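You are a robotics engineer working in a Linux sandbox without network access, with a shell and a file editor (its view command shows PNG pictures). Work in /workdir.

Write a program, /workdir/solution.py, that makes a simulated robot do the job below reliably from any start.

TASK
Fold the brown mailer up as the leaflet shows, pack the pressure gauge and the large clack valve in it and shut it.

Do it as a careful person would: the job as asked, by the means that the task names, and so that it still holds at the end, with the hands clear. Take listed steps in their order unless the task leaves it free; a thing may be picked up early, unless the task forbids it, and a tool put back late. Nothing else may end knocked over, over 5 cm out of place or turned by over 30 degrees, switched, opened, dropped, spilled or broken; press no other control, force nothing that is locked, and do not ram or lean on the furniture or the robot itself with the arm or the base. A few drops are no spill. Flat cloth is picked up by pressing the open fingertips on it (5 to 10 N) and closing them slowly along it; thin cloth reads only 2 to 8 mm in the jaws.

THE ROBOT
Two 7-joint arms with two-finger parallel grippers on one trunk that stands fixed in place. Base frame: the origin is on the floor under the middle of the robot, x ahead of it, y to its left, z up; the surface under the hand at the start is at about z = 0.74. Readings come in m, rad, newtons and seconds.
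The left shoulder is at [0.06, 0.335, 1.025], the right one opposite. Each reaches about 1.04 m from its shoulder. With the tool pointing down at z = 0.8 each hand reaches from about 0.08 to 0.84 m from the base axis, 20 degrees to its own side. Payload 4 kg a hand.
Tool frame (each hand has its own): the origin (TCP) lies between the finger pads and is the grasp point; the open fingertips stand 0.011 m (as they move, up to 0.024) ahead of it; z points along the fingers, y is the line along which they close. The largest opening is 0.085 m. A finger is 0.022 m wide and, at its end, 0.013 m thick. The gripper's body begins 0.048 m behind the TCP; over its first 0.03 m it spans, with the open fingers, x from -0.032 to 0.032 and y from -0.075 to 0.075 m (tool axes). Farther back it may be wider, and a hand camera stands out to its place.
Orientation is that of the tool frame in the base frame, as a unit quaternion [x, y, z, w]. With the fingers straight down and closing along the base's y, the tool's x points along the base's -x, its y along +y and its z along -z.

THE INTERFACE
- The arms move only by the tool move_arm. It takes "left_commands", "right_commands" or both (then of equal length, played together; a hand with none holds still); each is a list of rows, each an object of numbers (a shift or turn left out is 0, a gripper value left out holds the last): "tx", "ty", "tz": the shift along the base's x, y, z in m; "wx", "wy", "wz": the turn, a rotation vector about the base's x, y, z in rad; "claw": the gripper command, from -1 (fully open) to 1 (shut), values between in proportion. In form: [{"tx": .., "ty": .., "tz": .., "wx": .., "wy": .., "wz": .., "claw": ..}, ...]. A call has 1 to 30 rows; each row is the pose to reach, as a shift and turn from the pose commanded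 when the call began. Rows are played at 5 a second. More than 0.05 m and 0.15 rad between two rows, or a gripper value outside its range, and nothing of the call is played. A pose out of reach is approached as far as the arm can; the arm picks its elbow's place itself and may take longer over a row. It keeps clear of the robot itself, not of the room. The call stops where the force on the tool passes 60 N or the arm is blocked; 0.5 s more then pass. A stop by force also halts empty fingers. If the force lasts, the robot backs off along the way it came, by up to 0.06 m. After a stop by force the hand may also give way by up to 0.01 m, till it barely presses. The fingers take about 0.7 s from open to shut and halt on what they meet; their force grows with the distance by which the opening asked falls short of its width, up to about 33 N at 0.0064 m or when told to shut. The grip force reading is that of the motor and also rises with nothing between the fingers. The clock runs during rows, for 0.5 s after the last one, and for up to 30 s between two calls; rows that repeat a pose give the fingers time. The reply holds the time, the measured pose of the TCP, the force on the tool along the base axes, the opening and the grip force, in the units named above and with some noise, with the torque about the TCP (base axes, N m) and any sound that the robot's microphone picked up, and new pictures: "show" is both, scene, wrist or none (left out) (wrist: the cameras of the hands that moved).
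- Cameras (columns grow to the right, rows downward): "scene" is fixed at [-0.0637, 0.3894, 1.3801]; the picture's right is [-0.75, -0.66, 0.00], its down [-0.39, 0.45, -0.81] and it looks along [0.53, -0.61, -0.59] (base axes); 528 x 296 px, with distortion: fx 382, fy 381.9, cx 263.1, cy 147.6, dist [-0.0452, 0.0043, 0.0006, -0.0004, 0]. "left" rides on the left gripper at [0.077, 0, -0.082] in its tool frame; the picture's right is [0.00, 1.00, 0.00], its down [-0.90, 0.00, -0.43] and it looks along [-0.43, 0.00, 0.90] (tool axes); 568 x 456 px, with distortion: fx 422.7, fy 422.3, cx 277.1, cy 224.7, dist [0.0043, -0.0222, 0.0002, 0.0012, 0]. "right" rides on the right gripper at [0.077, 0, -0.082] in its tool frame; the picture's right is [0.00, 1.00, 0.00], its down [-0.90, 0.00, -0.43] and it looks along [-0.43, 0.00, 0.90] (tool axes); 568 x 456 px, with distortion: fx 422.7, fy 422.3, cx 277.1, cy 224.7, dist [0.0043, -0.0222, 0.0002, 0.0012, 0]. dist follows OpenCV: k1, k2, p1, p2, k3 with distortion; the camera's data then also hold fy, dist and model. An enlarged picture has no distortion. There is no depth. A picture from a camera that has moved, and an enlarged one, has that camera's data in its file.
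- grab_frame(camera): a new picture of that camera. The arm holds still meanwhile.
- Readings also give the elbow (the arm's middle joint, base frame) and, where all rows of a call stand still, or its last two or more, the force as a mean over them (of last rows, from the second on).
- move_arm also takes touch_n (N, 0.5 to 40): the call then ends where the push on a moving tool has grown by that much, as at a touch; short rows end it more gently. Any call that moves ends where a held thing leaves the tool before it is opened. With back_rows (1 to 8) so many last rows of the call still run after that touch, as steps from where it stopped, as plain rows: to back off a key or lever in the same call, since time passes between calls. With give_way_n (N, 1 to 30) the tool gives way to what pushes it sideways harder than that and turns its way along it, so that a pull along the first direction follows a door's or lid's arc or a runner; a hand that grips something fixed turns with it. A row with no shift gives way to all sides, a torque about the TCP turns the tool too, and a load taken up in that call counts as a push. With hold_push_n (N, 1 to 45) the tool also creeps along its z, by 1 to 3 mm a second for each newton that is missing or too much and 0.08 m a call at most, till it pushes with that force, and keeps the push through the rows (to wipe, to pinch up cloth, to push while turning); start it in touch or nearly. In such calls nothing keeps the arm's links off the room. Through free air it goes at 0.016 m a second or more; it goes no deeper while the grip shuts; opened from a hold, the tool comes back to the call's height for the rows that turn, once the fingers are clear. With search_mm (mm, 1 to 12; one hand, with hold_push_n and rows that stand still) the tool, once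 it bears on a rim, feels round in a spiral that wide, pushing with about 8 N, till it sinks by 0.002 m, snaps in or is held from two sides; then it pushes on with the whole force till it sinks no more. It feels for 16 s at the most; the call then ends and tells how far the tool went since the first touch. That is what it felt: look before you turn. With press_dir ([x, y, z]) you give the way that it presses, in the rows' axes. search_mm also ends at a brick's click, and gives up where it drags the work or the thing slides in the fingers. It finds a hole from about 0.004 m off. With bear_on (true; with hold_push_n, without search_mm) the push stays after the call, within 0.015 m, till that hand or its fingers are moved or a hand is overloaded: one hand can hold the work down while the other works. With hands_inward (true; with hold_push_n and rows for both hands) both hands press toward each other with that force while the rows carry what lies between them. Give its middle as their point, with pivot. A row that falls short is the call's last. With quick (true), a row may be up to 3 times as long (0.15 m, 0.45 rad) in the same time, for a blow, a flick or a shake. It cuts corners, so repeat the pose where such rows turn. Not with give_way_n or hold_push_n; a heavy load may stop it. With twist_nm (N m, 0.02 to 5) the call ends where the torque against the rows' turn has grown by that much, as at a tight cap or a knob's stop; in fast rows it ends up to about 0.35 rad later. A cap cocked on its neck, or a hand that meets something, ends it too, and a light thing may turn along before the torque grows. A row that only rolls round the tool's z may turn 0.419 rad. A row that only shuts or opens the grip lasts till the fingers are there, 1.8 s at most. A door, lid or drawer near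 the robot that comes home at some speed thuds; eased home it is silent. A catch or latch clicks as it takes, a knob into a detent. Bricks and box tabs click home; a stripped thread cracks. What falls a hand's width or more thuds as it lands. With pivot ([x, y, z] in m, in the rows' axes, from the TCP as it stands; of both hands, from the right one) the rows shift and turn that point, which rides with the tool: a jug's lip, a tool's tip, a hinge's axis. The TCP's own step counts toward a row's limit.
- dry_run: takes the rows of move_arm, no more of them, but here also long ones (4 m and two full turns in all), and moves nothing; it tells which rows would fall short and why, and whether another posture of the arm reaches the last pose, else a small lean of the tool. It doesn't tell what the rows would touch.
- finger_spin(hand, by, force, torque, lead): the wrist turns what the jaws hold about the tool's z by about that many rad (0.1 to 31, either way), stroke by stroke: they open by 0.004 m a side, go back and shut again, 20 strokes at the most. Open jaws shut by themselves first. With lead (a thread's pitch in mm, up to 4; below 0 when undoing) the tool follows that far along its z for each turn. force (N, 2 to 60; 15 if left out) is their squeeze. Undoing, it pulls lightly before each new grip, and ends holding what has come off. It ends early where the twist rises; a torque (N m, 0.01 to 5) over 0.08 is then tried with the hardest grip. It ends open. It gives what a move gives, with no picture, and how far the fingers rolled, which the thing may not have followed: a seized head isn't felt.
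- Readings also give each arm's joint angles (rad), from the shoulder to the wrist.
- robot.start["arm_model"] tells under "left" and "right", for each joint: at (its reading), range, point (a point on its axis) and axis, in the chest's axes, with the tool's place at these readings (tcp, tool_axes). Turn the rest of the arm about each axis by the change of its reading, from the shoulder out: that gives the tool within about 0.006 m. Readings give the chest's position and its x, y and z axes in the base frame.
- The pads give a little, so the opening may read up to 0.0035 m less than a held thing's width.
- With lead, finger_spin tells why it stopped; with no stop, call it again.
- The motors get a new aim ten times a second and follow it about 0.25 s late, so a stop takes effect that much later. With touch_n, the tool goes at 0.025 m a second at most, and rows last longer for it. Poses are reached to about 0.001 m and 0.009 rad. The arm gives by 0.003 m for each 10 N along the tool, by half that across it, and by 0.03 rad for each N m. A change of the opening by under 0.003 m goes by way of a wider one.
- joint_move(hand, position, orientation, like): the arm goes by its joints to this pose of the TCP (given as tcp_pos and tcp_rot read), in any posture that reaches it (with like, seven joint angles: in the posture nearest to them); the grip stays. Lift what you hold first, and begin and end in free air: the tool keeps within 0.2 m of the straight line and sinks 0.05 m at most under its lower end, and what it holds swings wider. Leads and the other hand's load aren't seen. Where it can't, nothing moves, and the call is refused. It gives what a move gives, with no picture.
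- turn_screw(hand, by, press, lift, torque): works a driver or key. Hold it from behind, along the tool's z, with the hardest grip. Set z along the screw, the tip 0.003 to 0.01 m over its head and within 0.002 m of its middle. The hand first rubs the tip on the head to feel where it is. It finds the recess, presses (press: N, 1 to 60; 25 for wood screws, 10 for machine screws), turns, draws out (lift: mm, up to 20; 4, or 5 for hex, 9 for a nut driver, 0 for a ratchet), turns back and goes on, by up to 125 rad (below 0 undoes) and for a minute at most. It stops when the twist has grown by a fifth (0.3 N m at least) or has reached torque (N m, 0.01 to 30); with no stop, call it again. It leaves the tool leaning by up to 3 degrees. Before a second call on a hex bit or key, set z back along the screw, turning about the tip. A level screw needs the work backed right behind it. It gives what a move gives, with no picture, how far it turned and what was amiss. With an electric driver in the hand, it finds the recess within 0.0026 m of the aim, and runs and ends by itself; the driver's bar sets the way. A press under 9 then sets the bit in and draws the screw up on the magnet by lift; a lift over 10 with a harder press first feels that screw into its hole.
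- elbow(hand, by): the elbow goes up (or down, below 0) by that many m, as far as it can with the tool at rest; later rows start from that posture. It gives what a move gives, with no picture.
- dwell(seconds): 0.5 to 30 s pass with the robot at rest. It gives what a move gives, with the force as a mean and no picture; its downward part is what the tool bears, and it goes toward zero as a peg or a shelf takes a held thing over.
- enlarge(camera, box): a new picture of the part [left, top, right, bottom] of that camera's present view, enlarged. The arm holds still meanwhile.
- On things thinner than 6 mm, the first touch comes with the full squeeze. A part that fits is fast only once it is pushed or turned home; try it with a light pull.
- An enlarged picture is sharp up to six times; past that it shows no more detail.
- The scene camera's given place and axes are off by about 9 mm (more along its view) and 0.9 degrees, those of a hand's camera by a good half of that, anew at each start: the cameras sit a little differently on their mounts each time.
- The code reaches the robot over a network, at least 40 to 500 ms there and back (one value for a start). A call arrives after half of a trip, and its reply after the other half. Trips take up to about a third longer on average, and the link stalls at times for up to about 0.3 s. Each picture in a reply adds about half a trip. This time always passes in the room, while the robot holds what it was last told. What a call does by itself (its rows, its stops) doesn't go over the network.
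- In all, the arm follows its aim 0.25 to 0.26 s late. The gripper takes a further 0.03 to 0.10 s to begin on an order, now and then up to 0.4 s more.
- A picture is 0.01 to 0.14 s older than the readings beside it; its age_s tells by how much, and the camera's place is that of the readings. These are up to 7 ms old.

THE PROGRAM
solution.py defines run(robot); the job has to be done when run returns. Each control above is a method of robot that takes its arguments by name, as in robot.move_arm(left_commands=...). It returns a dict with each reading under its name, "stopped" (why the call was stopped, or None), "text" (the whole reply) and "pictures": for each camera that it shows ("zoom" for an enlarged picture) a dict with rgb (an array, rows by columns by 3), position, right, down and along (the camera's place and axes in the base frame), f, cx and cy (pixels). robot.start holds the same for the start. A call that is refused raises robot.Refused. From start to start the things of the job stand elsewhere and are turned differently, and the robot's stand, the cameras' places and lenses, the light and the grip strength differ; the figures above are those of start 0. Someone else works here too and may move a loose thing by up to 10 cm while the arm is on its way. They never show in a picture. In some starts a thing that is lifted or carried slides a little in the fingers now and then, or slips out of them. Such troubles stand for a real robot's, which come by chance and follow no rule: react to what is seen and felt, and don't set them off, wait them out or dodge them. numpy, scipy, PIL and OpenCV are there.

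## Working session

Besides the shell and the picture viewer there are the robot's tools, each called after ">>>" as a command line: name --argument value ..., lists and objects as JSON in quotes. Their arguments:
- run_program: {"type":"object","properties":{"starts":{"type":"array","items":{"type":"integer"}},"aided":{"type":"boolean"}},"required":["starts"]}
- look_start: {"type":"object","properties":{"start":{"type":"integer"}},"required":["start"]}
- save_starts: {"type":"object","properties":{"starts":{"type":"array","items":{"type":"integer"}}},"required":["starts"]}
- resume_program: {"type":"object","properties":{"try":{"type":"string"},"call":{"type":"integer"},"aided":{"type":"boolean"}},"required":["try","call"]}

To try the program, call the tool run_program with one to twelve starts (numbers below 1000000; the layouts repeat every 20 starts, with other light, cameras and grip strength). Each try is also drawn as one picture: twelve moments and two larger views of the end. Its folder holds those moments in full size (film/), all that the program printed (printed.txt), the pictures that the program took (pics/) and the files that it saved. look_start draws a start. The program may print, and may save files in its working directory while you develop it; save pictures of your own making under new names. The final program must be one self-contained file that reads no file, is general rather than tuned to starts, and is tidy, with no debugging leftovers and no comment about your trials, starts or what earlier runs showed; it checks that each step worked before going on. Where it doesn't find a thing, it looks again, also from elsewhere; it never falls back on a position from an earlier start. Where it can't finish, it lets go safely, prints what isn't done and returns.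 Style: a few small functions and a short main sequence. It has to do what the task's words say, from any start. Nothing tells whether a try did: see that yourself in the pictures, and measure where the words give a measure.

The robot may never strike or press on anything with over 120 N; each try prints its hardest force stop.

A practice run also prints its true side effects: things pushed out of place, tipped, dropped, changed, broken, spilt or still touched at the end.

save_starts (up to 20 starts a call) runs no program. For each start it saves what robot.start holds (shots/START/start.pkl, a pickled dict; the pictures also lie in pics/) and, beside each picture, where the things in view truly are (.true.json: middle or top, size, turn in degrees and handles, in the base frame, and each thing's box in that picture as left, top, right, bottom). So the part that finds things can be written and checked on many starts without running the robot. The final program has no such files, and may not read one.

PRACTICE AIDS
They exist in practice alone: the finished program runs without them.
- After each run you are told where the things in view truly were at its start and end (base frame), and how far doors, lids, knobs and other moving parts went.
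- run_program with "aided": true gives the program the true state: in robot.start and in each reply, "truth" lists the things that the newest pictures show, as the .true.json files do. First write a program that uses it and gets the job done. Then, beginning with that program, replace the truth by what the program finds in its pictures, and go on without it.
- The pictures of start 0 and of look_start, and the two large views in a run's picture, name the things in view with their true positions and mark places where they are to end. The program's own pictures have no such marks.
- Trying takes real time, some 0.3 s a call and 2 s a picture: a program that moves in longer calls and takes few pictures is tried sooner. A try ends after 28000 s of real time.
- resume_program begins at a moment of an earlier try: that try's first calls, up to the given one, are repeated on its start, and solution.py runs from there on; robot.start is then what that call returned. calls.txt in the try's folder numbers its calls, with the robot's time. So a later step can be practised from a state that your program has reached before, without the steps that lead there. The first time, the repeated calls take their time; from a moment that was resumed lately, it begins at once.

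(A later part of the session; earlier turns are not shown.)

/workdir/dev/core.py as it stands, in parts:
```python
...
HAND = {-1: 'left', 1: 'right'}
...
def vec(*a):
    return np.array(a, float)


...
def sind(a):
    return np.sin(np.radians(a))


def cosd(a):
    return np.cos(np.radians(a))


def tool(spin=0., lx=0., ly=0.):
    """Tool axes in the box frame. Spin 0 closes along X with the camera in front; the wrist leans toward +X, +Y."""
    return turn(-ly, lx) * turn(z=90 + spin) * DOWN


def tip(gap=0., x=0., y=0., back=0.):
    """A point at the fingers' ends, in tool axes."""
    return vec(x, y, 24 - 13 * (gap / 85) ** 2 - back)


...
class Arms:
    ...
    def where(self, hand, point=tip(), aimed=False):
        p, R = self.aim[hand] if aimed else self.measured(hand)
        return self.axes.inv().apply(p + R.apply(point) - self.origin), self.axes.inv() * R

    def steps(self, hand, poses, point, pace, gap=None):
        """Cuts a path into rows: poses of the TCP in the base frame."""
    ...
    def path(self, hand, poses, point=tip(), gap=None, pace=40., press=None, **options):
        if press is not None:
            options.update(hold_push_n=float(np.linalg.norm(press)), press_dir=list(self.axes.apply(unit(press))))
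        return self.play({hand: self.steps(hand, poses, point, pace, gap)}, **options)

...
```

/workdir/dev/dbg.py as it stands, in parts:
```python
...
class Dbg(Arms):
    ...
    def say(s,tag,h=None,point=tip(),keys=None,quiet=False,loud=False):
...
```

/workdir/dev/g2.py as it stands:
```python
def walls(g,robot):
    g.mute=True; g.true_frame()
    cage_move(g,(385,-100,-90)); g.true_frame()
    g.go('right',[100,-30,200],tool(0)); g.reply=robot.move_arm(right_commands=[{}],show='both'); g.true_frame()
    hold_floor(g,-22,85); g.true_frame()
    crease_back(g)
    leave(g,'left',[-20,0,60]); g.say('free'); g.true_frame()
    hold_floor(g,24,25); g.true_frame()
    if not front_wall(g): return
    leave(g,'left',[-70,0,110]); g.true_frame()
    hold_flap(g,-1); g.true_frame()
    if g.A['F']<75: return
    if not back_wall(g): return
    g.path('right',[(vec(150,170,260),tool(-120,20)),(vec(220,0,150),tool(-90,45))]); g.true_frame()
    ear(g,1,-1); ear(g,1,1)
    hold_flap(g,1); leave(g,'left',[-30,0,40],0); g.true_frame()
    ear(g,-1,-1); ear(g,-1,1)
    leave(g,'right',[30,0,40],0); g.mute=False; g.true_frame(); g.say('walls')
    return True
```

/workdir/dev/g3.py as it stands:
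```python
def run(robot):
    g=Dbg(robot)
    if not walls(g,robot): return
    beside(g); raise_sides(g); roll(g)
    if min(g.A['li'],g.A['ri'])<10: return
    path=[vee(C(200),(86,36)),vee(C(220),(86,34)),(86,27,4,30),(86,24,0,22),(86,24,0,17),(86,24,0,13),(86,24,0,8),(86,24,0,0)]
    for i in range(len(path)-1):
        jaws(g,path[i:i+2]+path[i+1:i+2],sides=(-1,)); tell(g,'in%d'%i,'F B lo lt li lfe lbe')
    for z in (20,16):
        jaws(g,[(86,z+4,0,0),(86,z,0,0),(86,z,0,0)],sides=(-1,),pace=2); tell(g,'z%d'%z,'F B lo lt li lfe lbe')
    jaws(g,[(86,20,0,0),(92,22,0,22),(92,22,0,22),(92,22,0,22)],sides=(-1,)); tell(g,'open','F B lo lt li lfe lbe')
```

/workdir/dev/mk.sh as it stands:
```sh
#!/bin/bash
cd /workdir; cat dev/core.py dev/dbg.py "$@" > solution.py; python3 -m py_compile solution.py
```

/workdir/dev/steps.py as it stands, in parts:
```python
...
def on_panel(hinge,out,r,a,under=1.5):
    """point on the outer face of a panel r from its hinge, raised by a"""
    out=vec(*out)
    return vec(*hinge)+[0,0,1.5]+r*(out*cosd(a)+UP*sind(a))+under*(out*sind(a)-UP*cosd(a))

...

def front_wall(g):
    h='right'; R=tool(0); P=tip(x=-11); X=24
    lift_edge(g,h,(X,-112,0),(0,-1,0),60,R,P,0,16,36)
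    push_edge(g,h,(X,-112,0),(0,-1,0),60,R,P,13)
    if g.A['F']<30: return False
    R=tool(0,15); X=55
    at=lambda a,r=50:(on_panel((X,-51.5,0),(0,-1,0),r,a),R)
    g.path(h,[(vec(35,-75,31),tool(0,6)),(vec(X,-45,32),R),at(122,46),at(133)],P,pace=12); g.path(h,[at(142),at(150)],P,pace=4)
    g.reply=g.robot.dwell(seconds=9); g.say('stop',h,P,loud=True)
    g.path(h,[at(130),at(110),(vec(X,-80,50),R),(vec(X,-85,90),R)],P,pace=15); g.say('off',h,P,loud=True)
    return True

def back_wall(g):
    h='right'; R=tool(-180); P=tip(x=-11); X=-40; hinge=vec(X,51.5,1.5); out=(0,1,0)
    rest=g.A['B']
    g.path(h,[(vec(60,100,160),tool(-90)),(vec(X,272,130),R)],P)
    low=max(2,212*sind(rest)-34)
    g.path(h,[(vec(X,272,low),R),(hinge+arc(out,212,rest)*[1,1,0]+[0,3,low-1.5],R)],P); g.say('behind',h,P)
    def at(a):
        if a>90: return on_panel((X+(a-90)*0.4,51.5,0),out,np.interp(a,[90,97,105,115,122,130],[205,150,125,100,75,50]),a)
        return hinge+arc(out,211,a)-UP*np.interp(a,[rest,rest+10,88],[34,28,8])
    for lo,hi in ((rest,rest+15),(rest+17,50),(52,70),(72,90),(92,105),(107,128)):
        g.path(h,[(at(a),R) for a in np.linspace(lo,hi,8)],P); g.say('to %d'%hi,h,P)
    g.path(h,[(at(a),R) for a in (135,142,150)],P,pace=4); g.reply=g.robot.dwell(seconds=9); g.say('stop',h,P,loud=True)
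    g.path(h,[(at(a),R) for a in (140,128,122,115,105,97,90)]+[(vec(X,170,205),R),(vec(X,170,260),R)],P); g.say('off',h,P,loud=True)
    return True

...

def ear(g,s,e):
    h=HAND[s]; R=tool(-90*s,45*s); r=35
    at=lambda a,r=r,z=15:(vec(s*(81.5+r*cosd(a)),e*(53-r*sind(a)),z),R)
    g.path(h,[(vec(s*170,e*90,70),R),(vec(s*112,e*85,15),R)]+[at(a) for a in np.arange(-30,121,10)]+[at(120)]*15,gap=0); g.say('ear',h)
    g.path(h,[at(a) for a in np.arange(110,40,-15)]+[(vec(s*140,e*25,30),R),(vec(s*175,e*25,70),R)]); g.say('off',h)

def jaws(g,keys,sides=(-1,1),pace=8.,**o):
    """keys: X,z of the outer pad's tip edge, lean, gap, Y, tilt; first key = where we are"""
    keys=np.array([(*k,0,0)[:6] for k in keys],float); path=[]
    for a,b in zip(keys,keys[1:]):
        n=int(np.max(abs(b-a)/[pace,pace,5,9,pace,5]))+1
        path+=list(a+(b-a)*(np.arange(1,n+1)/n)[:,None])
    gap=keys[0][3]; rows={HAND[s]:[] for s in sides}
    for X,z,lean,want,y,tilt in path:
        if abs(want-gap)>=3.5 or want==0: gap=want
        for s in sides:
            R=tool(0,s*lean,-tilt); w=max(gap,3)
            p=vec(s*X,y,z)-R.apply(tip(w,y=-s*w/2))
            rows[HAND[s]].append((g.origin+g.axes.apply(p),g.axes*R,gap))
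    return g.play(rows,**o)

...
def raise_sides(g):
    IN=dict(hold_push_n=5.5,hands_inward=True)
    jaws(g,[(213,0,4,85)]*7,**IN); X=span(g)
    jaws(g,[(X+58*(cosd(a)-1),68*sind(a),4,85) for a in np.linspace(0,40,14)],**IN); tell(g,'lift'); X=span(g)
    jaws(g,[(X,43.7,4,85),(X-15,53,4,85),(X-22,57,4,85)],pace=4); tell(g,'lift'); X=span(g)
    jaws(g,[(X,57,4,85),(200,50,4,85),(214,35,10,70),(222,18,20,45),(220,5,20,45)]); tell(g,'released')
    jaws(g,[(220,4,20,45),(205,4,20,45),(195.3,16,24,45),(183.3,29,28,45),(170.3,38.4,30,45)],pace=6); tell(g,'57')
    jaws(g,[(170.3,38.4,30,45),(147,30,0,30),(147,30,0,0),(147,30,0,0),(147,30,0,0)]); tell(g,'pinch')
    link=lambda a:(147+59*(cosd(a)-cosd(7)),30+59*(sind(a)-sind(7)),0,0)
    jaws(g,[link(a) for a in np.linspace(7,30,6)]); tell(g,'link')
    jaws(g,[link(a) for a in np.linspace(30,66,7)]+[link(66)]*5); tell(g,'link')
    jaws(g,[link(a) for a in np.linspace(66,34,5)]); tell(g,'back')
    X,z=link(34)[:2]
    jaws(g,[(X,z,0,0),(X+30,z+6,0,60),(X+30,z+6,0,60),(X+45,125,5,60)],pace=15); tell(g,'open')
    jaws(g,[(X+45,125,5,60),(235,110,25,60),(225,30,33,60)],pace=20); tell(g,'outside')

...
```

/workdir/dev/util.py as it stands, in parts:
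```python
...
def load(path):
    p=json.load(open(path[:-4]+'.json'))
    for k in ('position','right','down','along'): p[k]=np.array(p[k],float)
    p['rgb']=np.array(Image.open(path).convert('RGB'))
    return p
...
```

```bash
cd /workdir && head -16 $(ls -d runs/* | tail -1)/printed.txt
```

```text
#14 stop t68 c30 r 55,-9,31.3 f 0.5,-5.9,5.6 | B=18 F=146 lfe=-26 rfe=-26 box -0,1,-0/0/0
#15 off t71 c31 r 54,-83,91.0 f -0.4,0.3,-0.8 | B=18 F=87 lfe=-12 rfe=-12 box -0,1,-0/0/0
#23 stop t114 c45 r -18,13,31.7 f -3.8,3.2,6.2 | B=142 F=86 lbe=-13 lfe=-12 li=2 rbe=-13 rfe=-12 box 0,-1,-0/-0/0
#24 off t117 c46 r -41,171,262.1 f -0.5,-0.2,-0.5 | B=83 F=86 lfe=-12 li=2 rbe=-13 rfe=-12 box 0,-1,1/-0/0
   stopped: stopped in row 4 (left hand): the held thing left the tool; the commanded p
   TEXT left hand out of reach, approached as far as the arm can: row 3 (row 3: joint 4 at its end (1 is at the shoulder); short by 0.009 m and 0.017 rad)
   frame 402.4 -130.0 -74.1 n6
#33 walls t175 c66 l -189,81,70.8 f -0.2,0.9,0.5 r 149,-31,68.0 f -0.6,0.2,0.9 | B=97 F=84 lfe=-9 rfe=21 box -0,-0,1/0/0
#34 lift -198.2,43.4/85.3 f-0.5,0.8 197.7,43.2/85.3 f0.0,0.5 | F=84 B=97 lo=0 lt=1 li=-1 ro=0 rt=0 ri=-1 t188 box 1,-1,-0/0
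#35 lift -175.9,57.3/85.3 f0.9,1.2 176.6,56.4/85.3 f-0.4,0.1 | F=84 B=97 lo=0 lt=1 li=-1 ro=0 rt=0 ri=-1 t189 box 1,-1,-0/0
#36 released -219.9,4.7/44.9 f-1.1,-0.8 220.4,4.7/44.7 f-0.6,0.3 | F=84 B=97 lo=0 lt=1 li=-1 ro=0 rt=0 ri=-1 t192 box 1,-1,-0/0
#37 57 -170.9,38.6/44.9 f-0.3,0.7 170.5,38.3/44.7 f-0.8,0.1 | F=84 B=97 lo=-0 lt=1 li=-1 ro=0 rt=1 ri=-1 t195 box 1,0,1/0
#38 pinch -145.2,30.0/0.0 f0.3,0.8 146.5,30.1/0.0 f0.1,-0.4 | F=84 B=97 lo=-0 lt=1 li=-1 ro=0 rt=1 ri=-1 t199 box 1,0,1/0
#39 link -138.3,52.9/0.0 f0.8,0.1 138.7,52.2/0.0 f-0.3,1.1 | F=84 B=97 lo=-0 lt=1 li=-1 ro=0 rt=1 ri=-1 t200 box 1,0,1/0
#40 link -111.0,76.5/0.0 f0.0,-0.1 112.2,76.4/0.0 f-0.4,-0.2 | F=84 B=97 lo=-0 lt=1 li=-1 ro=0 rt=1 ri=-1 t203 box 1,0,1/0
#41 back -136.5,55.6/0.0 f-0.3,0.4 137.3,55.6/0.0 f0.2,-1.1 | F=84 B=97 lo=-0 lt=1 li=-1 ro=0 rt=1 ri=-1 t205 box 1,0,1/0
```

```bash
cd /workdir && python3 - <<'E'
import pickle,sys
sys.path.insert(0,'dev')
from core import *
np.set_printoptions(precision=1,suppress=True)
L=pickle.load(open('runs/049_start10/log.pkl','rb'))
for e in L[23:34]:
    w=lambda h:(1000*np.array(e[h][0])+Rot.from_quat(e[h][1]).apply(tip()))
    print(e['n'],e['tag'],w('left'),w('right'),*['%s=%.0f'%(k,e['A'][k]) for k in 'F B L rfe rbe lfe lbe ro li'.split()],e['pos'],round(e['yaw'],1))
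E
python3 -c "
from PIL import Image
Image.open('runs/049_start10/film.png').crop((0,0,1280,600)).save('my/a.png')"
```

```text
23 stop [-136.1   -0.2    0.5] [-17.9  24.   31.7] F=86 B=142 L=1 rfe=-12 rbe=-13 lfe=-12 lbe=-13 ro=0 li=2 [ 0.3 -1.3 -0.3] -0.3
24 off [-136.1   -0.3    0.6] [-40.9 181.9 262. ] F=86 B=83 L=1 rfe=-12 rbe=-13 lfe=-12 lbe=-1 ro=0 li=2 [ 0.3 -1.3  0.7] -0.3
25 ear [-136.9   -2.4   -1.2] [ 65.8 -19.1  15.7] F=113 B=83 L=1 rfe=24 rbe=-1 lfe=-12 lbe=-1 ro=-9 li=1 [-11.7  29.    3.7] 11.2
26 off [-136.6   -2.8   -1.2] [175.4 -22.5  70.8] F=87 B=82 L=1 rfe=12 rbe=-1 lfe=-12 lbe=-1 ro=-0 li=1 [-11.7  29.    0.7] 11.2
27 ear [-138.    -2.8   -1.9] [71.9 29.7 17.1] F=89 B=82 L=1 rfe=42 rbe=-1 lfe=-12 lbe=-1 ro=0 li=0 [-13.8  22.   -0.3] 8.2
28 off [-138.1   -2.9   -1.9] [174.9  26.9  71.2] F=89 B=82 L=1 rfe=21 rbe=-1 lfe=-12 lbe=-1 ro=0 li=0 [-13.8  22.    0.7] 8.2
29 ear [-168.5  -82.2   70.9] [144.1 -37.7  -1.2] F=87 B=82 L=1 rfe=21 rbe=-1 lfe=-12 lbe=-1 ro=-0 li=0 [0.5 0.3 0.7] 0.4
30 off [-175.3  -24.2   70.1] [145.1 -37.9  -1.5] F=84 B=82 L=1 rfe=21 rbe=-1 lfe=-9 lbe=-1 ro=-1 li=0 [10.  10.   0.7] -3.6
31 ear [-66.8  23.2  17.4] [145.1 -41.4  -2.2] F=84 B=97 L=1 rfe=21 rbe=-1 lfe=-9 lbe=6 ro=-0 li=0 [ 24.4 -28.6  -0.3] 6.4
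32 off [-175.    24.9   70.9] [144.2 -42.   -2.5] F=84 B=97 L=1 rfe=21 rbe=-1 lfe=-9 lbe=1 ro=-0 li=0 [ 23.9 -31.6   0.7] 7.4
33 walls [-189.4   80.9   70.8] [149.2 -30.8  68. ] F=84 B=97 L=1 rfe=21 rbe=-1 lfe=-9 lbe=1 ro=-0 li=0 [-0.1 -0.4  0.7] 0.1
```

View /workdir/my/a.png

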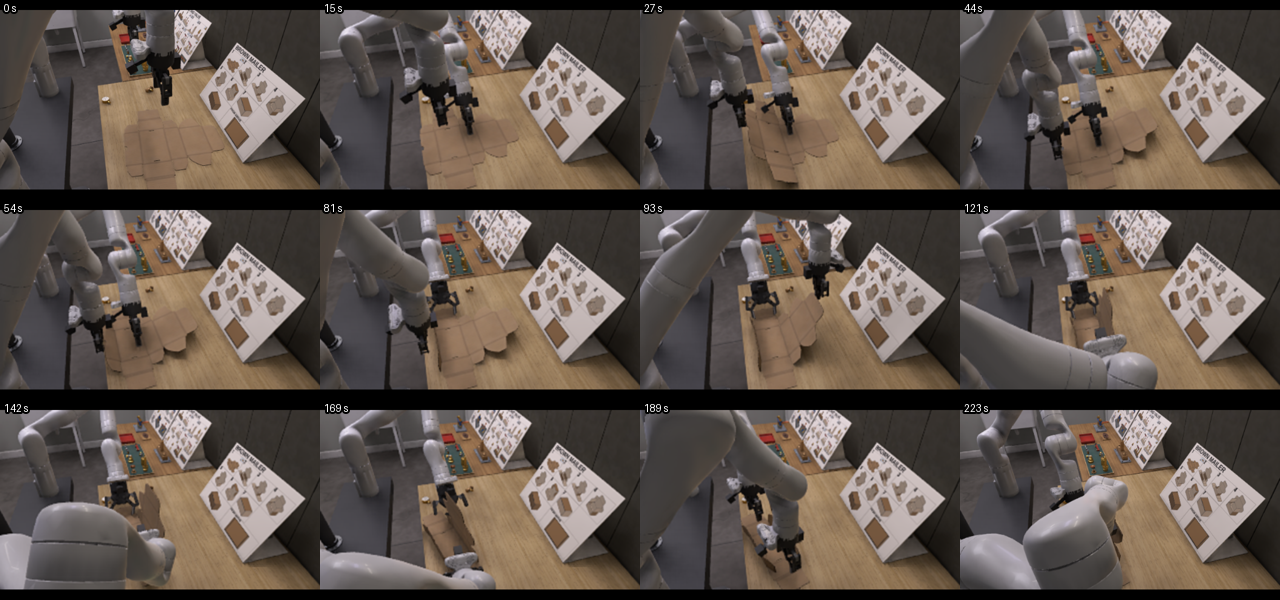

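```bash
cd /workdir
python3 - <<'E'
s=open('dev/steps.py').read()
s=s.replace("def front_wall(g):","""def overbend(g,h,X,e,R,P,goal=147):
    at=lambda a,r=50:(on_panel((X,e*51.5,0),(0,e,0),r,a),R)
    g.path(h,[at(135),at(150),at(150)],P,pace=4)
    p=g.where(h,P)[0]; a=np.degrees(np.arctan2(p[2]-1.5,e*p[1]-51.5))+1.7
    g.path(h,[at(150+np.clip(goal-a,0,8))],P,pace=4); g.reply=g.robot.dwell(seconds=8); g.say('stop from %.0f'%a,h,P,loud=True)

def front_wall(g):""")
s=s.replace("""; g.path(h,[at(142),at(150)],P,pace=4)
    g.reply=g.robot.dwell(seconds=9); g.say('stop',h,P,loud=True)""","; overbend(g,h,X,-1,R,P)")
s=s.replace("    g.path(h,[(at(a),R) for a in (135,142,150)],P,pace=4); g.reply=g.robot.dwell(seconds=9); g.say('stop',h,P,loud=True)","    overbend(g,h,X+18,1,R,P)")
a=s.index('def ear('); b=s.index('def jaws')
s=s[:a]+'''def ear(g,s,e):
    h=HAND[s]; K='F B '+h[0]+'fe '+h[0]+'be'
    def at(a,z=12.5):
        r=np.interp(a,[40,90],[43,38])
        return vec(s*(81.5+r*cosd(a)),e*(53-r*sind(a)),z),tool(-90*s,s*np.interp(a,[90,135],[45,50]))
    g.path(h,[(vec(s*175,e*90,70),at(0)[1]),(vec(s*120,e*88,14),at(0)[1])]+[at(a) for a in np.arange(-35,10,7)],gap=0); g.say('ear a',h,keys=K,loud=True)
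    g.path(h,[at(a) for a in np.arange(14,136,10)]+[at(135)]*15); g.say('ear b',h,keys=K,loud=True)
    g.path(h,[at(a) for a in np.arange(120,40,-15)]+[(vec(s*140,e*25,30),at(0)[1]),(vec(s*175,e*25,70),at(0)[1])]); g.say('off',h,keys=K,loud=True)
    assert g.A[h[0]+'fb'[e>0]+'e']>60

'''+s[b:]
s=s.replace("    jaws(g,[(X,57,4,85),(200","    assert min(g.A['lt'],g.A['rt'])>7\n    jaws(g,[(X,57,4,85),(200")
open('dev/steps.py','w').write(s)
E
dev/mk.sh dev/steps.py dev/g2.py dev/g3.py
```

```text
(no output)
```

>>> run_program --starts '[10]' --aided true

```text
start 10: the program ran to its end; ended at 243 s after 103 calls; force stops 0; side effects: mailer right inner is still touched; mailer left inner is still touched; picture: runs/050_start10/film.png
truly, at the start (base frame, m): brown mailer middle [0.492, -0.15, 0.741], turned -96.0 degrees; pressure gauge middle [0.338, 0.173, 0.748], turned 37.0 degrees; brown mailer inside top [0.496, -0.151, 0.743], turned -96.0 degrees; large clack valve middle [0.559, 0.204, 0.749], turned -147.0 degrees; brown mailer back wall middle [0.574, -0.158, 0.741], turned to -0.0 degrees (shut 90.0, open 0.0); whistle bowl middle [0.577, 0.395, 0.799], turned -90.0 degrees; brown mailer right outer wall middle [0.481, -0.264, 0.741], turned to -0.0 degrees (shut 90.0, open 0.0); brown mailer right back ear middle [0.562, -0.26, 0.741], turned to 0.0 degrees (shut 90.0, open 0.0); whistle disc middle [0.509, 0.393, 0.758], turned -90.0 degrees; brown mailer front wall middle [0.411, -0.142, 0.741], turned to 0.0 degrees (shut 90.0, open 0.0); brown mailer right wall top middle [0.478, -0.298, 0.741], turned to -0.0 degrees (shut 90.0, open 0.0); brown mailer right front ear middle [0.402, -0.244, 0.741], turned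 to -0.0 degrees (shut 90.0, open 0.0); brown mailer right inner wall middle [0.474, -0.33, 0.741], turned to -0.0 degrees (shut 90.0, open 0.0); brown mailer left inner wall middle [0.51, 0.03, 0.741], turned to -0.0 degrees (shut 90.0, open 0.0); brown mailer lid middle [0.654, -0.166, 0.741], turned to -0.0 degrees (shut 90.0, open 0.0); brown mailer right lid wing middle [0.645, -0.26, 0.741], turned to 0.0 degrees (shut 90.0, open 0.0)
truly, at the end (base frame, m): brown mailer middle [0.413, -0.11, 0.741], turned -89.0 degrees; large clack valve middle [0.559, 0.204, 0.749], turned -147.0 degrees; brown mailer left inner wall middle [0.412, -0.039, 0.777], turned to 107.1 degrees (shut 90.0, open 0.0); brown mailer right wall top middle [0.414, -0.194, 0.803], turned to 77.3 degrees (shut 90.0, open 0.0); brown mailer left outer wall middle [0.412, -0.026, 0.772], turned to 89.4 degrees (shut 90.0, open 0.0); brown mailer left wall top middle [0.412, -0.029, 0.804], turned to 58.8 degrees (shut 90.0, open 0.0); brown mailer right inner wall middle [0.414, -0.163, 0.794], turned to 36.3 degrees (shut 90.0, open 0.0); brown mailer right outer wall middle [0.414, -0.196, 0.772], turned to 86.0 degrees (shut 90.0, open 0.0); brown mailer left front ear middle [0.377, -0.03, 0.774], turned to 89.3 degrees (shut 90.0, open 0.0); brown mailer left back ear middle [0.446, -0.029, 0.774], turned to 89.3 degrees (shut 90.0, open 0.0); brown mailer right front ear middle [0.379, -0.191, 0.774], turned to 88.4 degrees (shut 90.0, open 0.0); brown mailer right back ear middle [0.448, -0.19, 0.774], turned to 88.5 degrees (shut 90.0, open 0.0); brown mailer right lid wing middle [0.483, -0.203, 0.851], turned to 0.3 degrees (shut 90.0, open 0.0); brown mailer front wall middle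 [0.356, -0.111, 0.771], turned to 79.6 degrees (shut 90.0, open 0.0); brown mailer back wall middle [0.469, -0.109, 0.772], turned to 80.8 degrees (shut 90.0, open 0.0); brown mailer left lid wing middle [0.48, -0.015, 0.851], turned to 0.4 degrees (shut 90.0, open 0.0)
truly, parts that move: brown mailer back wall turns from 90 (shut) to 0 (open) degrees: -0 at the start, -0 to 148.2 on the way, 80.8 at the end; brown mailer right outer wall turns from 90 (shut) to 0 (open) degrees: -0 at the start, -0 to 91 on the way, 86 at the end; brown mailer right back ear turns from 90 (shut) to 0 (open) degrees: 0 at the start, -27.8 to 146.8 on the way, 88.5 at the end; brown mailer front wall turns from 90 (shut) to 0 (open) degrees: 0 at the start, -0.1 to 147 on the way, 79.6 at the end; brown mailer right wall top turns from 90 (shut) to 0 (open) degrees: -0 at the start, -1.1 to 77.4 on the way, 77.3 at the end; brown mailer right front ear turns from 90 (shut) to 0 (open) degrees: -0 at the start, -27.9 to 144.8 on the way, 88.4 at the end; brown mailer right inner wall turns from 90 (shut) to 0 (open) degrees: -0 at the start, -0 to 38.7 on the way, 36.3 at the end; brown mailer left inner wall turns from 90 (shut) to 0 (open) degrees: -0 at the start, -0 to 117 on the way, 107.1 at the end
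0.7 | F=84 B=81 lo=66 lt=22 li=2 ro=65 rt=21 ri=4 t211 box -1,0,-0/0
#45 back -135.2,57.3/2.7 f-3.3,2.4 136.1,56.1/2.9 f1.5,1.8 | F=84 B=81 lo=36 lt=47 li=7 ro=35 rt=43 ri=12 t213 box 0,0,-0/0
#46 open -179.3,126.0/60.4 f-0.4,0.1 180.6,124.4/60.6 f0.2,-0.4 | F=84 B=81 lo=32 lt=37 li=8 ro=31 rt=34 ri=12 t217 box 0,0,-0/0
#47 outside -221.9,30.3/60.4 f-0.2,0.7 223.5,29.7/60.6 f-0.2,0.4 | F=84 B=81 lo=32 lt=37 li=8 ro=31 rt=34 ri=12 t220 box 0,0,-0/0
#48 k0 -148.1,24.5/61.0 f-1.4,1.5 149.5,24.2/60.8 f1.8,2.1 | F=84 B=81 lo=56 lt=62 li=13 ro=56 rt=58 ri=17 t223 box 0,0,-0/0
#49 k1 -112.6,32.9/60.4 f-1.1,0.9 113.2,31.7/60.8 f0.6,1.2 | F=84 B=81 lo=80 lt=58 li=12 ro=82 rt=52 ri=17 t224 box -1,1,-0/0
#50 k2 -84.3,44.2/61.0 f-0.5,-0.3 85.1,43.1/60.8 f1.3,-0.6 | F=84 B=81 lo=90 lt=49 li=11 ro=90 rt=47 ri=15 t226 box 0,1,1/0
#51 k3 -83.4,45.2/56.1 f-0.6,1.7 84.8,44.4/56.0 f1.2,1.2 | F=84 B=81 lo=90 lt=60 li=17 ro=91 rt=59 ri=20 t228 box 1,1,-0/0
#52 k4 -84.3,43.2/56.3 f-2.2,1.4 84.7,41.9/56.7 f1.4,0.8 | F=84 B=81 lo=90 lt=65 li=25 ro=91 rt=65 ri=25 t229 box 0,1,-0/0
   stopped: stopped in row 3 (right hand): the held thing left the tool; the commanded 
#53 k5 -84.5,39.3/51.0 f0.4,2.9 86.3,36.6/52.1 f0.8,0.9 | F=84 B=81 lo=90 lt=66 li=41 ro=90 rt=69 ri=39 t230 box 1,1,-0/0
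#54 in0 -86.1,34.0/43.4 f0.8,2.3 84.8,37.2/49.2 f-0.1,2.3 | F=78 B=81 lo=90 lt=68 li=61 lfe=94 lbe=90 t232 box -1,1,-0/0
#55 in1 -86.0,26.9/30.6 f1.3,-0.1 84.8,37.1/49.2 f0.4,1.8 | F=78 B=81 lo=90 lt=68 li=82 lfe=93 lbe=89 t233 box -1,1,-0/0
#56 in2 -86.7,24.2/21.7 f-0.6,3.4 84.7,37.0/49.2 f0.0,0.1 | F=78 B=81 lo=89 lt=67 li=96 lfe=89 lbe=89 t234 box -1,1,-0/0
#57 in3 -87.0,23.3/17.6 f0.3,0.5 84.7,37.1/49.2 f-1.6,1.8 | F=78 B=81 lo=89 lt=66 li=103 lfe=89 lbe=89 t235 box -2,1,-0/0
#58 in4 -86.5,22.8/14.4 f-0.1,0.4 84.9,37.0/49.2 f1.0,1.3 | F=78 B=81 lo=90 lt=64 li=109 lfe=90 lbe=89 t236 box -2,1,-0/0
#59 in5 -88.1,23.8/10.7 f0.3,-0.6 84.6,37.0/49.2 f-0.7,1.5 | F=78 B=81 lo=90 lt=64 li=114 lfe=90 lbe=90 t237 box -3,1,1/0
#60 in6 -89.1,23.2/9.2 f2.5,0.2 84.5,37.0/49.2 f-0.6,2.3 | F=78 B=81 lo=90 lt=63 li=117 lfe=90 lbe=90 t239 box -5,1,1/0
#61 z20 -89.1,22.9/9.2 f-0.5,7.5 84.7,37.0/49.2 f-1.3,1.4 | F=78 B=81 lo=90 lt=63 li=117 lfe=90 lbe=90 t240 box -5,1,-0/0
#62 z16 -89.0,22.9/9.2 f-2.4,13.1 84.7,37.1/49.2 f0.0,1.6 | F=78 B=81 lo=90 lt=63 li=117 lfe=90 lbe=90 t242 box -5,1,-0/0
#63 open -92.4,21.2/22.3 f0.3,-0.4 84.6,37.0/49.2 f-0.2,1.7 | F=80 B=81 lo=89 lt=59 li=107 lfe=89 lbe=89 t243 box -5,1,-0/0
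```

```bash
cd /workdir && f=$(ls -d runs/* | tail -1)/printed.txt; head -c $(( $(stat -c %s $f) - 2300 > 0 ? $(stat -c %s $f) - 2300 : 0 )) $f
```

```text
#14 stop from 146 t68 c31 r 54,-8,30.4 f -0.1,-5.9,8.7 | B=18 F=147 lfe=-28 rfe=-28 box 0,0,-0/-0/0
#15 off t71 c32 r 55,-83,90.5 f 0.6,-0.0,-0.8 | B=18 F=87 lfe=-13 rfe=-13 box 0,0,-0/-0/0
#23 stop from 141 t114 c47 r -23,11,27.8 f 0.2,2.3,9.8 | B=148 F=87 lbe=-28 lfe=-13 rbe=-28 rfe=-13 box 0,-0,-0/-0/0
#24 off t118 c48 r -41,172,260.2 f 0.1,0.1,0.6 | B=87 F=87 lbe=-12 lfe=-13 rbe=-12 rfe=-13 box 0,-0,1/-0/0
#25 ear a t124 c50 r 124,-46,12.7 f -0.4,-0.9,-0.3 | B=87 F=87 rbe=-12 rfe=26 box -0,-0,1/-0/0
#26 ear b t131 c51 r 55,-23,12.4 f 0.9,1.8,-0.4 | B=87 F=72 rbe=-12 rfe=145 box -0,-0,1/-0/0
#27 off t134 c52 r 174,-23,69.4 f 0.1,0.3,0.1 | B=87 F=72 rbe=-12 rfe=82 box -0,-0,1/-0/0
#28 ear a t137 c53 r 123,50,12.6 f 0.0,1.2,-0.6 | B=87 F=72 rbe=20 rfe=82 box -0,-0,1/-0/0
#29 ear b t143 c54 r 54,27,13.0 f 0.7,-1.2,0.8 | B=69 F=72 rbe=147 rfe=82 box -1,1,1/1/0
#30 off t146 c55 r 175,27,70.1 f 0.5,0.3,1.5 | B=69 F=72 rbe=83 rfe=65 box -1,1,1/-0/0
   stopped: stopped in row 4 (left hand): the held thing left the tool; the commanded p
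#31 ear a t158 c62 l -123,-47,11.3 f 0.3,-1.0,-0.5 | B=69 F=88 lbe=-12 lfe=25 box -0,-0,1/-0/0
#32 ear b t165 c63 l -58,-25,11.3 f -9.0,1.3,2.1 | B=69 F=84 lbe=-12 lfe=145 box 1,-1,-0/1/0
#33 off t167 c64 l -174,-26,68.7 f -0.0,-0.4,-0.9 | B=69 F=84 lbe=-12 lfe=82 box 1,-1,1/1/0
#34 ear a t170 c65 l -124,48,11.5 f -1.1,1.7,-0.8 | B=69 F=84 lbe=20 lfe=82 box 1,-1,1/1/0
#35 ear b t177 c66 l -57,28,11.7 f -7.5,-0.3,0.4 | B=81 F=84 lbe=146 lfe=94 box 2,3,1/-0/0
#36 off t179 c67 l -175,26,69.6 f -0.2,-0.2,-0.1 | B=81 F=84 lbe=82 lfe=82 box 2,3,1/-0/0
   stopped: stopped in row 4 (right hand): the held thing left the tool; the commanded 
   frame 412.0 -115.0 -89.2 n5
#37 walls t184 c70 l -177,22,68.8 f 0.3,-0.3,-0.3 r 164,-2,84.4 f -0.4,-0.2,0.5 | B=81 F=84 lbe=82 lfe=82 rbe=83 rfe=65 box 0,0,1/0/0
#38 lift -201.8,42.1/85.4 f-4.5,0.2 201.1,44.2/84.9 f4.9,1.4 | F=84 B=81 lo=6 lt=13 li=12 ro=7 rt=14 ri=13 t196 box 0,0,-0/0
#39 lift -179.5,58.2/85.4 f-4.0,4.9 180.2,58.2/85.9 f4.7,3.6 | F=84 B=81 lo=-0 lt=37 li=23 ro=-0 rt=32 ri=29 t198 box 0,0,-0/0
#40 released -217.2,5.5/44.8 f1.1,-0.3 218.4,4.6/45.2 f-0.2,0.9 | F=84 B=81 lo=0 lt=13 li=6 ro=0 rt=10 ri=8 t200 box 2,-0,-0/0
#41 57 -167.3,38.8/44.8 f-0.8,0.7 168.6,37.8/45.5 f1.2,0.0 | F=84 B=81 lo=11 lt=29 li=16 ro=11 rt=24 ri=20 t203 box 1,-0,1/0
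#42 pinch -146.2,30.7/3.1 f-3.7,1.4 146.9,30.0/2.9 f3.3,1.5 | F=84 B=81 lo=9 lt=71 li=10 ro=8 rt=67 ri=15 t207 box 0,0,1/0
#43 link -138.0,52.5/3.1 f-3.0,-0.1 139.0,51.9/2.9 f2.2,0.2 | F=84 B=81 lo=31 lt=52 li=8 ro=30 rt=48 ri=12 t208 box 0,0,1/0
#44 link -110.0,77.5/3.1 f-0.9,0.2 110.2,76.8/2.9 f2.6,0.7 | F=84 B=81 lo=66 lt=22 li=2 ro=65 rt=21 ri=4 t211 box -1,0,-0/0
#45 back -135.2,57.3/2.7 f-3.3,2.4 136.1,56.1/2.9 f1.5,1.8 | F=84 B=81 lo=36 lt=47 li=7 ro=35 rt=43 ri=12 t213 box 0,0,-0/0
#46 ope
```

```bash
cd /workdir; ls; cat dev/core.py; cat dev/dbg.py
```

```text
__pycache__
dev
my
pics
runs
shots
solution.py
start0
import numpy as np
from scipy.spatial.transform import Rotation as Rot

HANDS = ('left', 'right')
SIDE = {'left': -1, 'right': 1}
HAND = {-1: 'left', 1: 'right'}
SHOULDER = {'left': np.array([60., 335, 1025]), 'right': np.array([60., -335, 1025])}
DOWN = Rot.from_quat([0, 1, 0, 0])
UP = np.array([0., 0, 1])


def vec(*a):
    return np.array(a, float)


def unit(v):
    return np.asarray(v, float) / np.linalg.norm(v)


def turn(x=0., y=0., z=0.):
    return Rot.from_rotvec([x, y, z], degrees=True)


def sind(a):
    return np.sin(np.radians(a))


def cosd(a):
    return np.cos(np.radians(a))


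def tool(spin=0., lx=0., ly=0.):
    """Tool axes in the box frame. Spin 0 closes along X with the camera in front; the wrist leans toward +X, +Y."""
    return turn(-ly, lx) * turn(z=90 + spin) * DOWN


def tip(gap=0., x=0., y=0., back=0.):
    """A point at the fingers' ends, in tool axes."""
    return vec(x, y, 24 - 13 * (gap / 85) ** 2 - back)


def lean_and_spin(hand, R):
    """Splits an orientation into a lean and a spin that lies within the wrist's range."""
    z = -R.apply(UP)
    axis = np.cross(UP, z)
    lean = axis / max(np.linalg.norm(axis), 1e-9) * np.degrees(np.arccos(np.clip(z[2], -1, 1)))
    spin = (turn(*lean).inv() * R * DOWN.inv()).as_rotvec(degrees=True)[2]
    low = -40 if hand == 'left' else -320
    return vec(lean[0], lean[1], (spin - low) % 360 + low)


class Arms:
    """Moves points of the tools along paths given in a frame on the table (mm, degrees)."""

    def __init__(self, robot):
        self.robot, self.reply = robot, robot.start
        self.origin, self.axes = vec(0, 0, 740), turn(z=-90)
        self.aim = {h: self.measured(h) for h in HANDS}

    def set_frame(self, x, y, yaw):
        self.origin, self.axes = vec(x, y, self.origin[2]), turn(z=yaw)

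    def measured(self, hand):
        return 1000 * vec(*self.reply[hand + '_tcp_pos']), Rot.from_quat(self.reply[hand + '_tcp_rot'])

    def gap(self, hand):
        return 1000 * self.reply[hand + '_finger_gap']

    def force(self, hand):
        return self.axes.inv().apply(self.reply[hand + '_ft_force'])

    def where(self, hand, point=tip(), aimed=False):
        p, R = self.aim[hand] if aimed else self.measured(hand)
        return self.axes.inv().apply(p + R.apply(point) - self.origin), self.axes.inv() * R

    def steps(self, hand, poses, point, pace, gap=None):
        """Cuts a path into rows: poses of the TCP in the base frame."""
        p0, R0 = self.aim[hand]
        a, q0, rows = p0 + R0.apply(point), lean_and_spin(hand, R0), []
        for p, R in poses:
            b, q1 = self.origin + self.axes.apply(p), lean_and_spin(hand, self.axes * R)
            n = int(max(np.linalg.norm(b - a) / pace, np.linalg.norm(q1 - q0) / 8, 0.5)) + 1
            for k in np.arange(1, n + 1) / n:
                q = q0 + (q1 - q0) * k
                Rk = turn(q[0], q[1]) * turn(z=q[2]) * DOWN
                rows.append((a + (b - a) * k - Rk.apply(point), Rk, gap))
            a, q0 = b, q1
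        return rows

    def play(self, rows, **options):
        """Plays rows for one or both hands; False if they were stopped or fell short."""
        count = max(map(len, rows.values()))
        rows = {h: r + r[-1:] * (count - len(r)) for h, r in rows.items()}
        for first in range(0, count, 30):
            commands = {}
            for h in rows:
                p0, R0 = self.aim[h]
                commands[h + '_commands'] = [
                    dict(zip(('tx', 'ty', 'tz', 'wx', 'wy', 'wz', 'claw'),
                             map(float, [*(p - p0) / 1000, *(R * R0.inv()).as_rotvec(),
                                         *([] if gap is None else [np.clip(1 - gap / 42.5, -1, 1)])])))
                    for p, R, gap in rows[h][first:first + 30]]
            self.reply = self.robot.move_arm(**commands, **options)
            self.trace(commands, options)
            ok = not self.reply['stopped']
            for h in rows:
                self.aim[h] = rows[h][first:first + 30][-1][:2]
                ok = ok and ('hold_push_n' in options or 'out of reach' not in self.reply['text'])
            if not ok or 'hold_push_n' in options:
                self.aim.update({h: self.measured(h) for h in rows})
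            if not ok:
                return False
        return True

    def trace(self, commands, options):
        pass

    def path(self, hand, poses, point=tip(), gap=None, pace=40., press=None, **options):
        if press is not None:
            options.update(hold_push_n=float(np.linalg.norm(press)), press_dir=list(self.axes.apply(unit(press))))
        return self.play({hand: self.steps(hand, poses, point, pace, gap)}, **options)

    def go(self, hand, p, R=None, point=tip(), rest=0, **options):
        R = self.where(hand, aimed=True)[1] if R is None else R
        return self.path(hand, [(vec(*p), R)] * (1 + rest), point, **options)

    def shift(self, hand, d, **options):
        return self.go(hand, self.where(hand, aimed=True)[0] + d, **options)

    def settle(self, hand):
        """Takes the measured pose for the aim; a push leaves the two apart."""
        self.aim[hand] = self.measured(hand)

import pickle
np.set_printoptions(precision=1, suppress=True, linewidth=160)
SHORT={'front wall':'F','back wall':'B','lid':'L','tuck flap':'T'}
for sd in ('left','right'):
    for k,v in {'front ear':'fe','back ear':'be','outer wall':'o','wall top':'t','inner wall':'i','lid wing':'w'}.items(): SHORT[sd+' '+k]=sd[0]+v
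class Dbg(Arms):
    def __init__(s,robot):
        super().__init__(robot); s.mute=False; s.log=[]; s.A={}; s.bp=(np.zeros(3),0,0); s.calls=0; s.things={}; s.absorb()
    def absorb(s):
        for x in s.reply.get('truth') or []:
            s.things[x['name']]=x
            if x['name'][13:] in SHORT: s.A[SHORT[x['name'][13:]]]=x['now']
    def trace(s,commands,options):
        s.calls+=1; s.absorb()
        extra=[l for l in s.reply['text'].split('\n') if l and not l.startswith(('time','left_','right_','chest','left joints','right joints','stopped in','hardest press','stops so far','pictures'))]
        if extra: print('   TEXT',' '.join(extra)[:230])
        if s.reply['stopped'] and 'changed by as much' not in s.reply['stopped']: print('   stopped:',s.reply['stopped'][:75])
    def say(s,tag,h=None,point=tip(),keys=None,quiet=False,loud=False):
        s.absorb()
        t='%s t%.0f c%d'%(tag,s.reply['time'],s.calls)
        for k in ([h] if h else HANDS):
            t+=' %s %.0f,%.0f,%.1f f %.1f,%.1f,%.1f'%(k[0],*s.where(k,point)[0],*s.force(k))
        x=s.things.get('brown mailer')
        if x: s.bp=(s.axes.inv().apply(1000*vec(*x['centre'])-s.origin)-[0,0,1.3],(x['yaw']-s.axes.as_euler('zyx',degrees=True)[0]+180)%360-180,x['tilt'])
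        e=dict(n=len(s.log),tag=tag,A=dict(s.A),pos=s.bp[0],yaw=s.bp[1])
        for k in HANDS:
            p,R=s.where(k,vec(0,0,0)); e[k]=(p/1000,R.as_quat(),s.gap(k)/1000); e[k+'_q']=s.reply[k+'_joint angles']
        s.log.append(e); pickle.dump(s.log,open('log.pkl','wb'))
        if loud or not (quiet or s.mute): print('#%d'%e['n'],t,'|',' '.join('%s=%.0f'%(k,v) for k,v in sorted(s.A.items()) if (k in keys.split() if keys else abs(v)>1.5)),'box %.0f,%.0f,%.0f/%.0f/%d'%(*s.bp[0],s.bp[1],s.bp[2]))
    def true_frame(s):
        s.absorb()
        P={'front wall':(0,-51.5),'back wall':(0,51.5),'left outer wall':(-84,0),'right outer wall':(84,0)}
        A=[];B=[];yaw=None
        for x in s.reply['truth']:
            if x['name']=='brown mailer': A.append((0,0));B.append(x['centre'][:2]); yaw=x['yaw']
            n=x['name'][13:]
            if n in P: A+=[P[n]];B+=[x['pivot'][:2]]
            if n=='lid' and abs(s.A.get('B',0))<1: A+=[(0,112)];B+=[x['pivot'][:2]]
            for k,sg in (('left',-1),('right',1)):
                if n==k+' inner wall' and abs(s.A.get(k[0]+'o',0))<1: A+=[(sg*151,0)];B+=[x['pivot'][:2]]
        A=np.array(A)@[1,1j];B=1000*np.array(B)@[1,1j]
        r=np.sum((B-B.mean())*np.conj(A-A.mean()))+(1e4*np.exp(1j*np.radians(yaw)) if yaw is not None else 0); r/=abs(r); c=B.mean()-r*A.mean()
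        s.set_frame(c.real,c.imag,np.degrees(np.angle(r))); s.mute or print('   frame %.1f %.1f %.1f n%d'%(c.real,c.imag,np.degrees(np.angle(r)),len(A)))
    def zoom(s,p=(0,0,40),half=160):
        c=s.scene if hasattr(s,'scene') else s.robot.grab_frame(camera='scene')['pictures']['scene']; s.scene=c
        d=(s.origin+s.axes.apply(p))/1000-c['position']; z=d@c['along']
        u,v=c['cx']+c['f']*(d@c['right'])/z,c['cy']+c['f']*(d@c['down'])/z; w=c['f']*half/1000/z; h=w*296/528
        u=np.clip(u,w,528-w); v=np.clip(v,h,296-h)
        return s.robot.enlarge(camera='scene',box=[int(u-w),int(v-h),int(u+w),int(v+h)])
    def joints(s,h): print('   q',h,np.round(s.reply[h+'_joint angles'],2).tolist())
```

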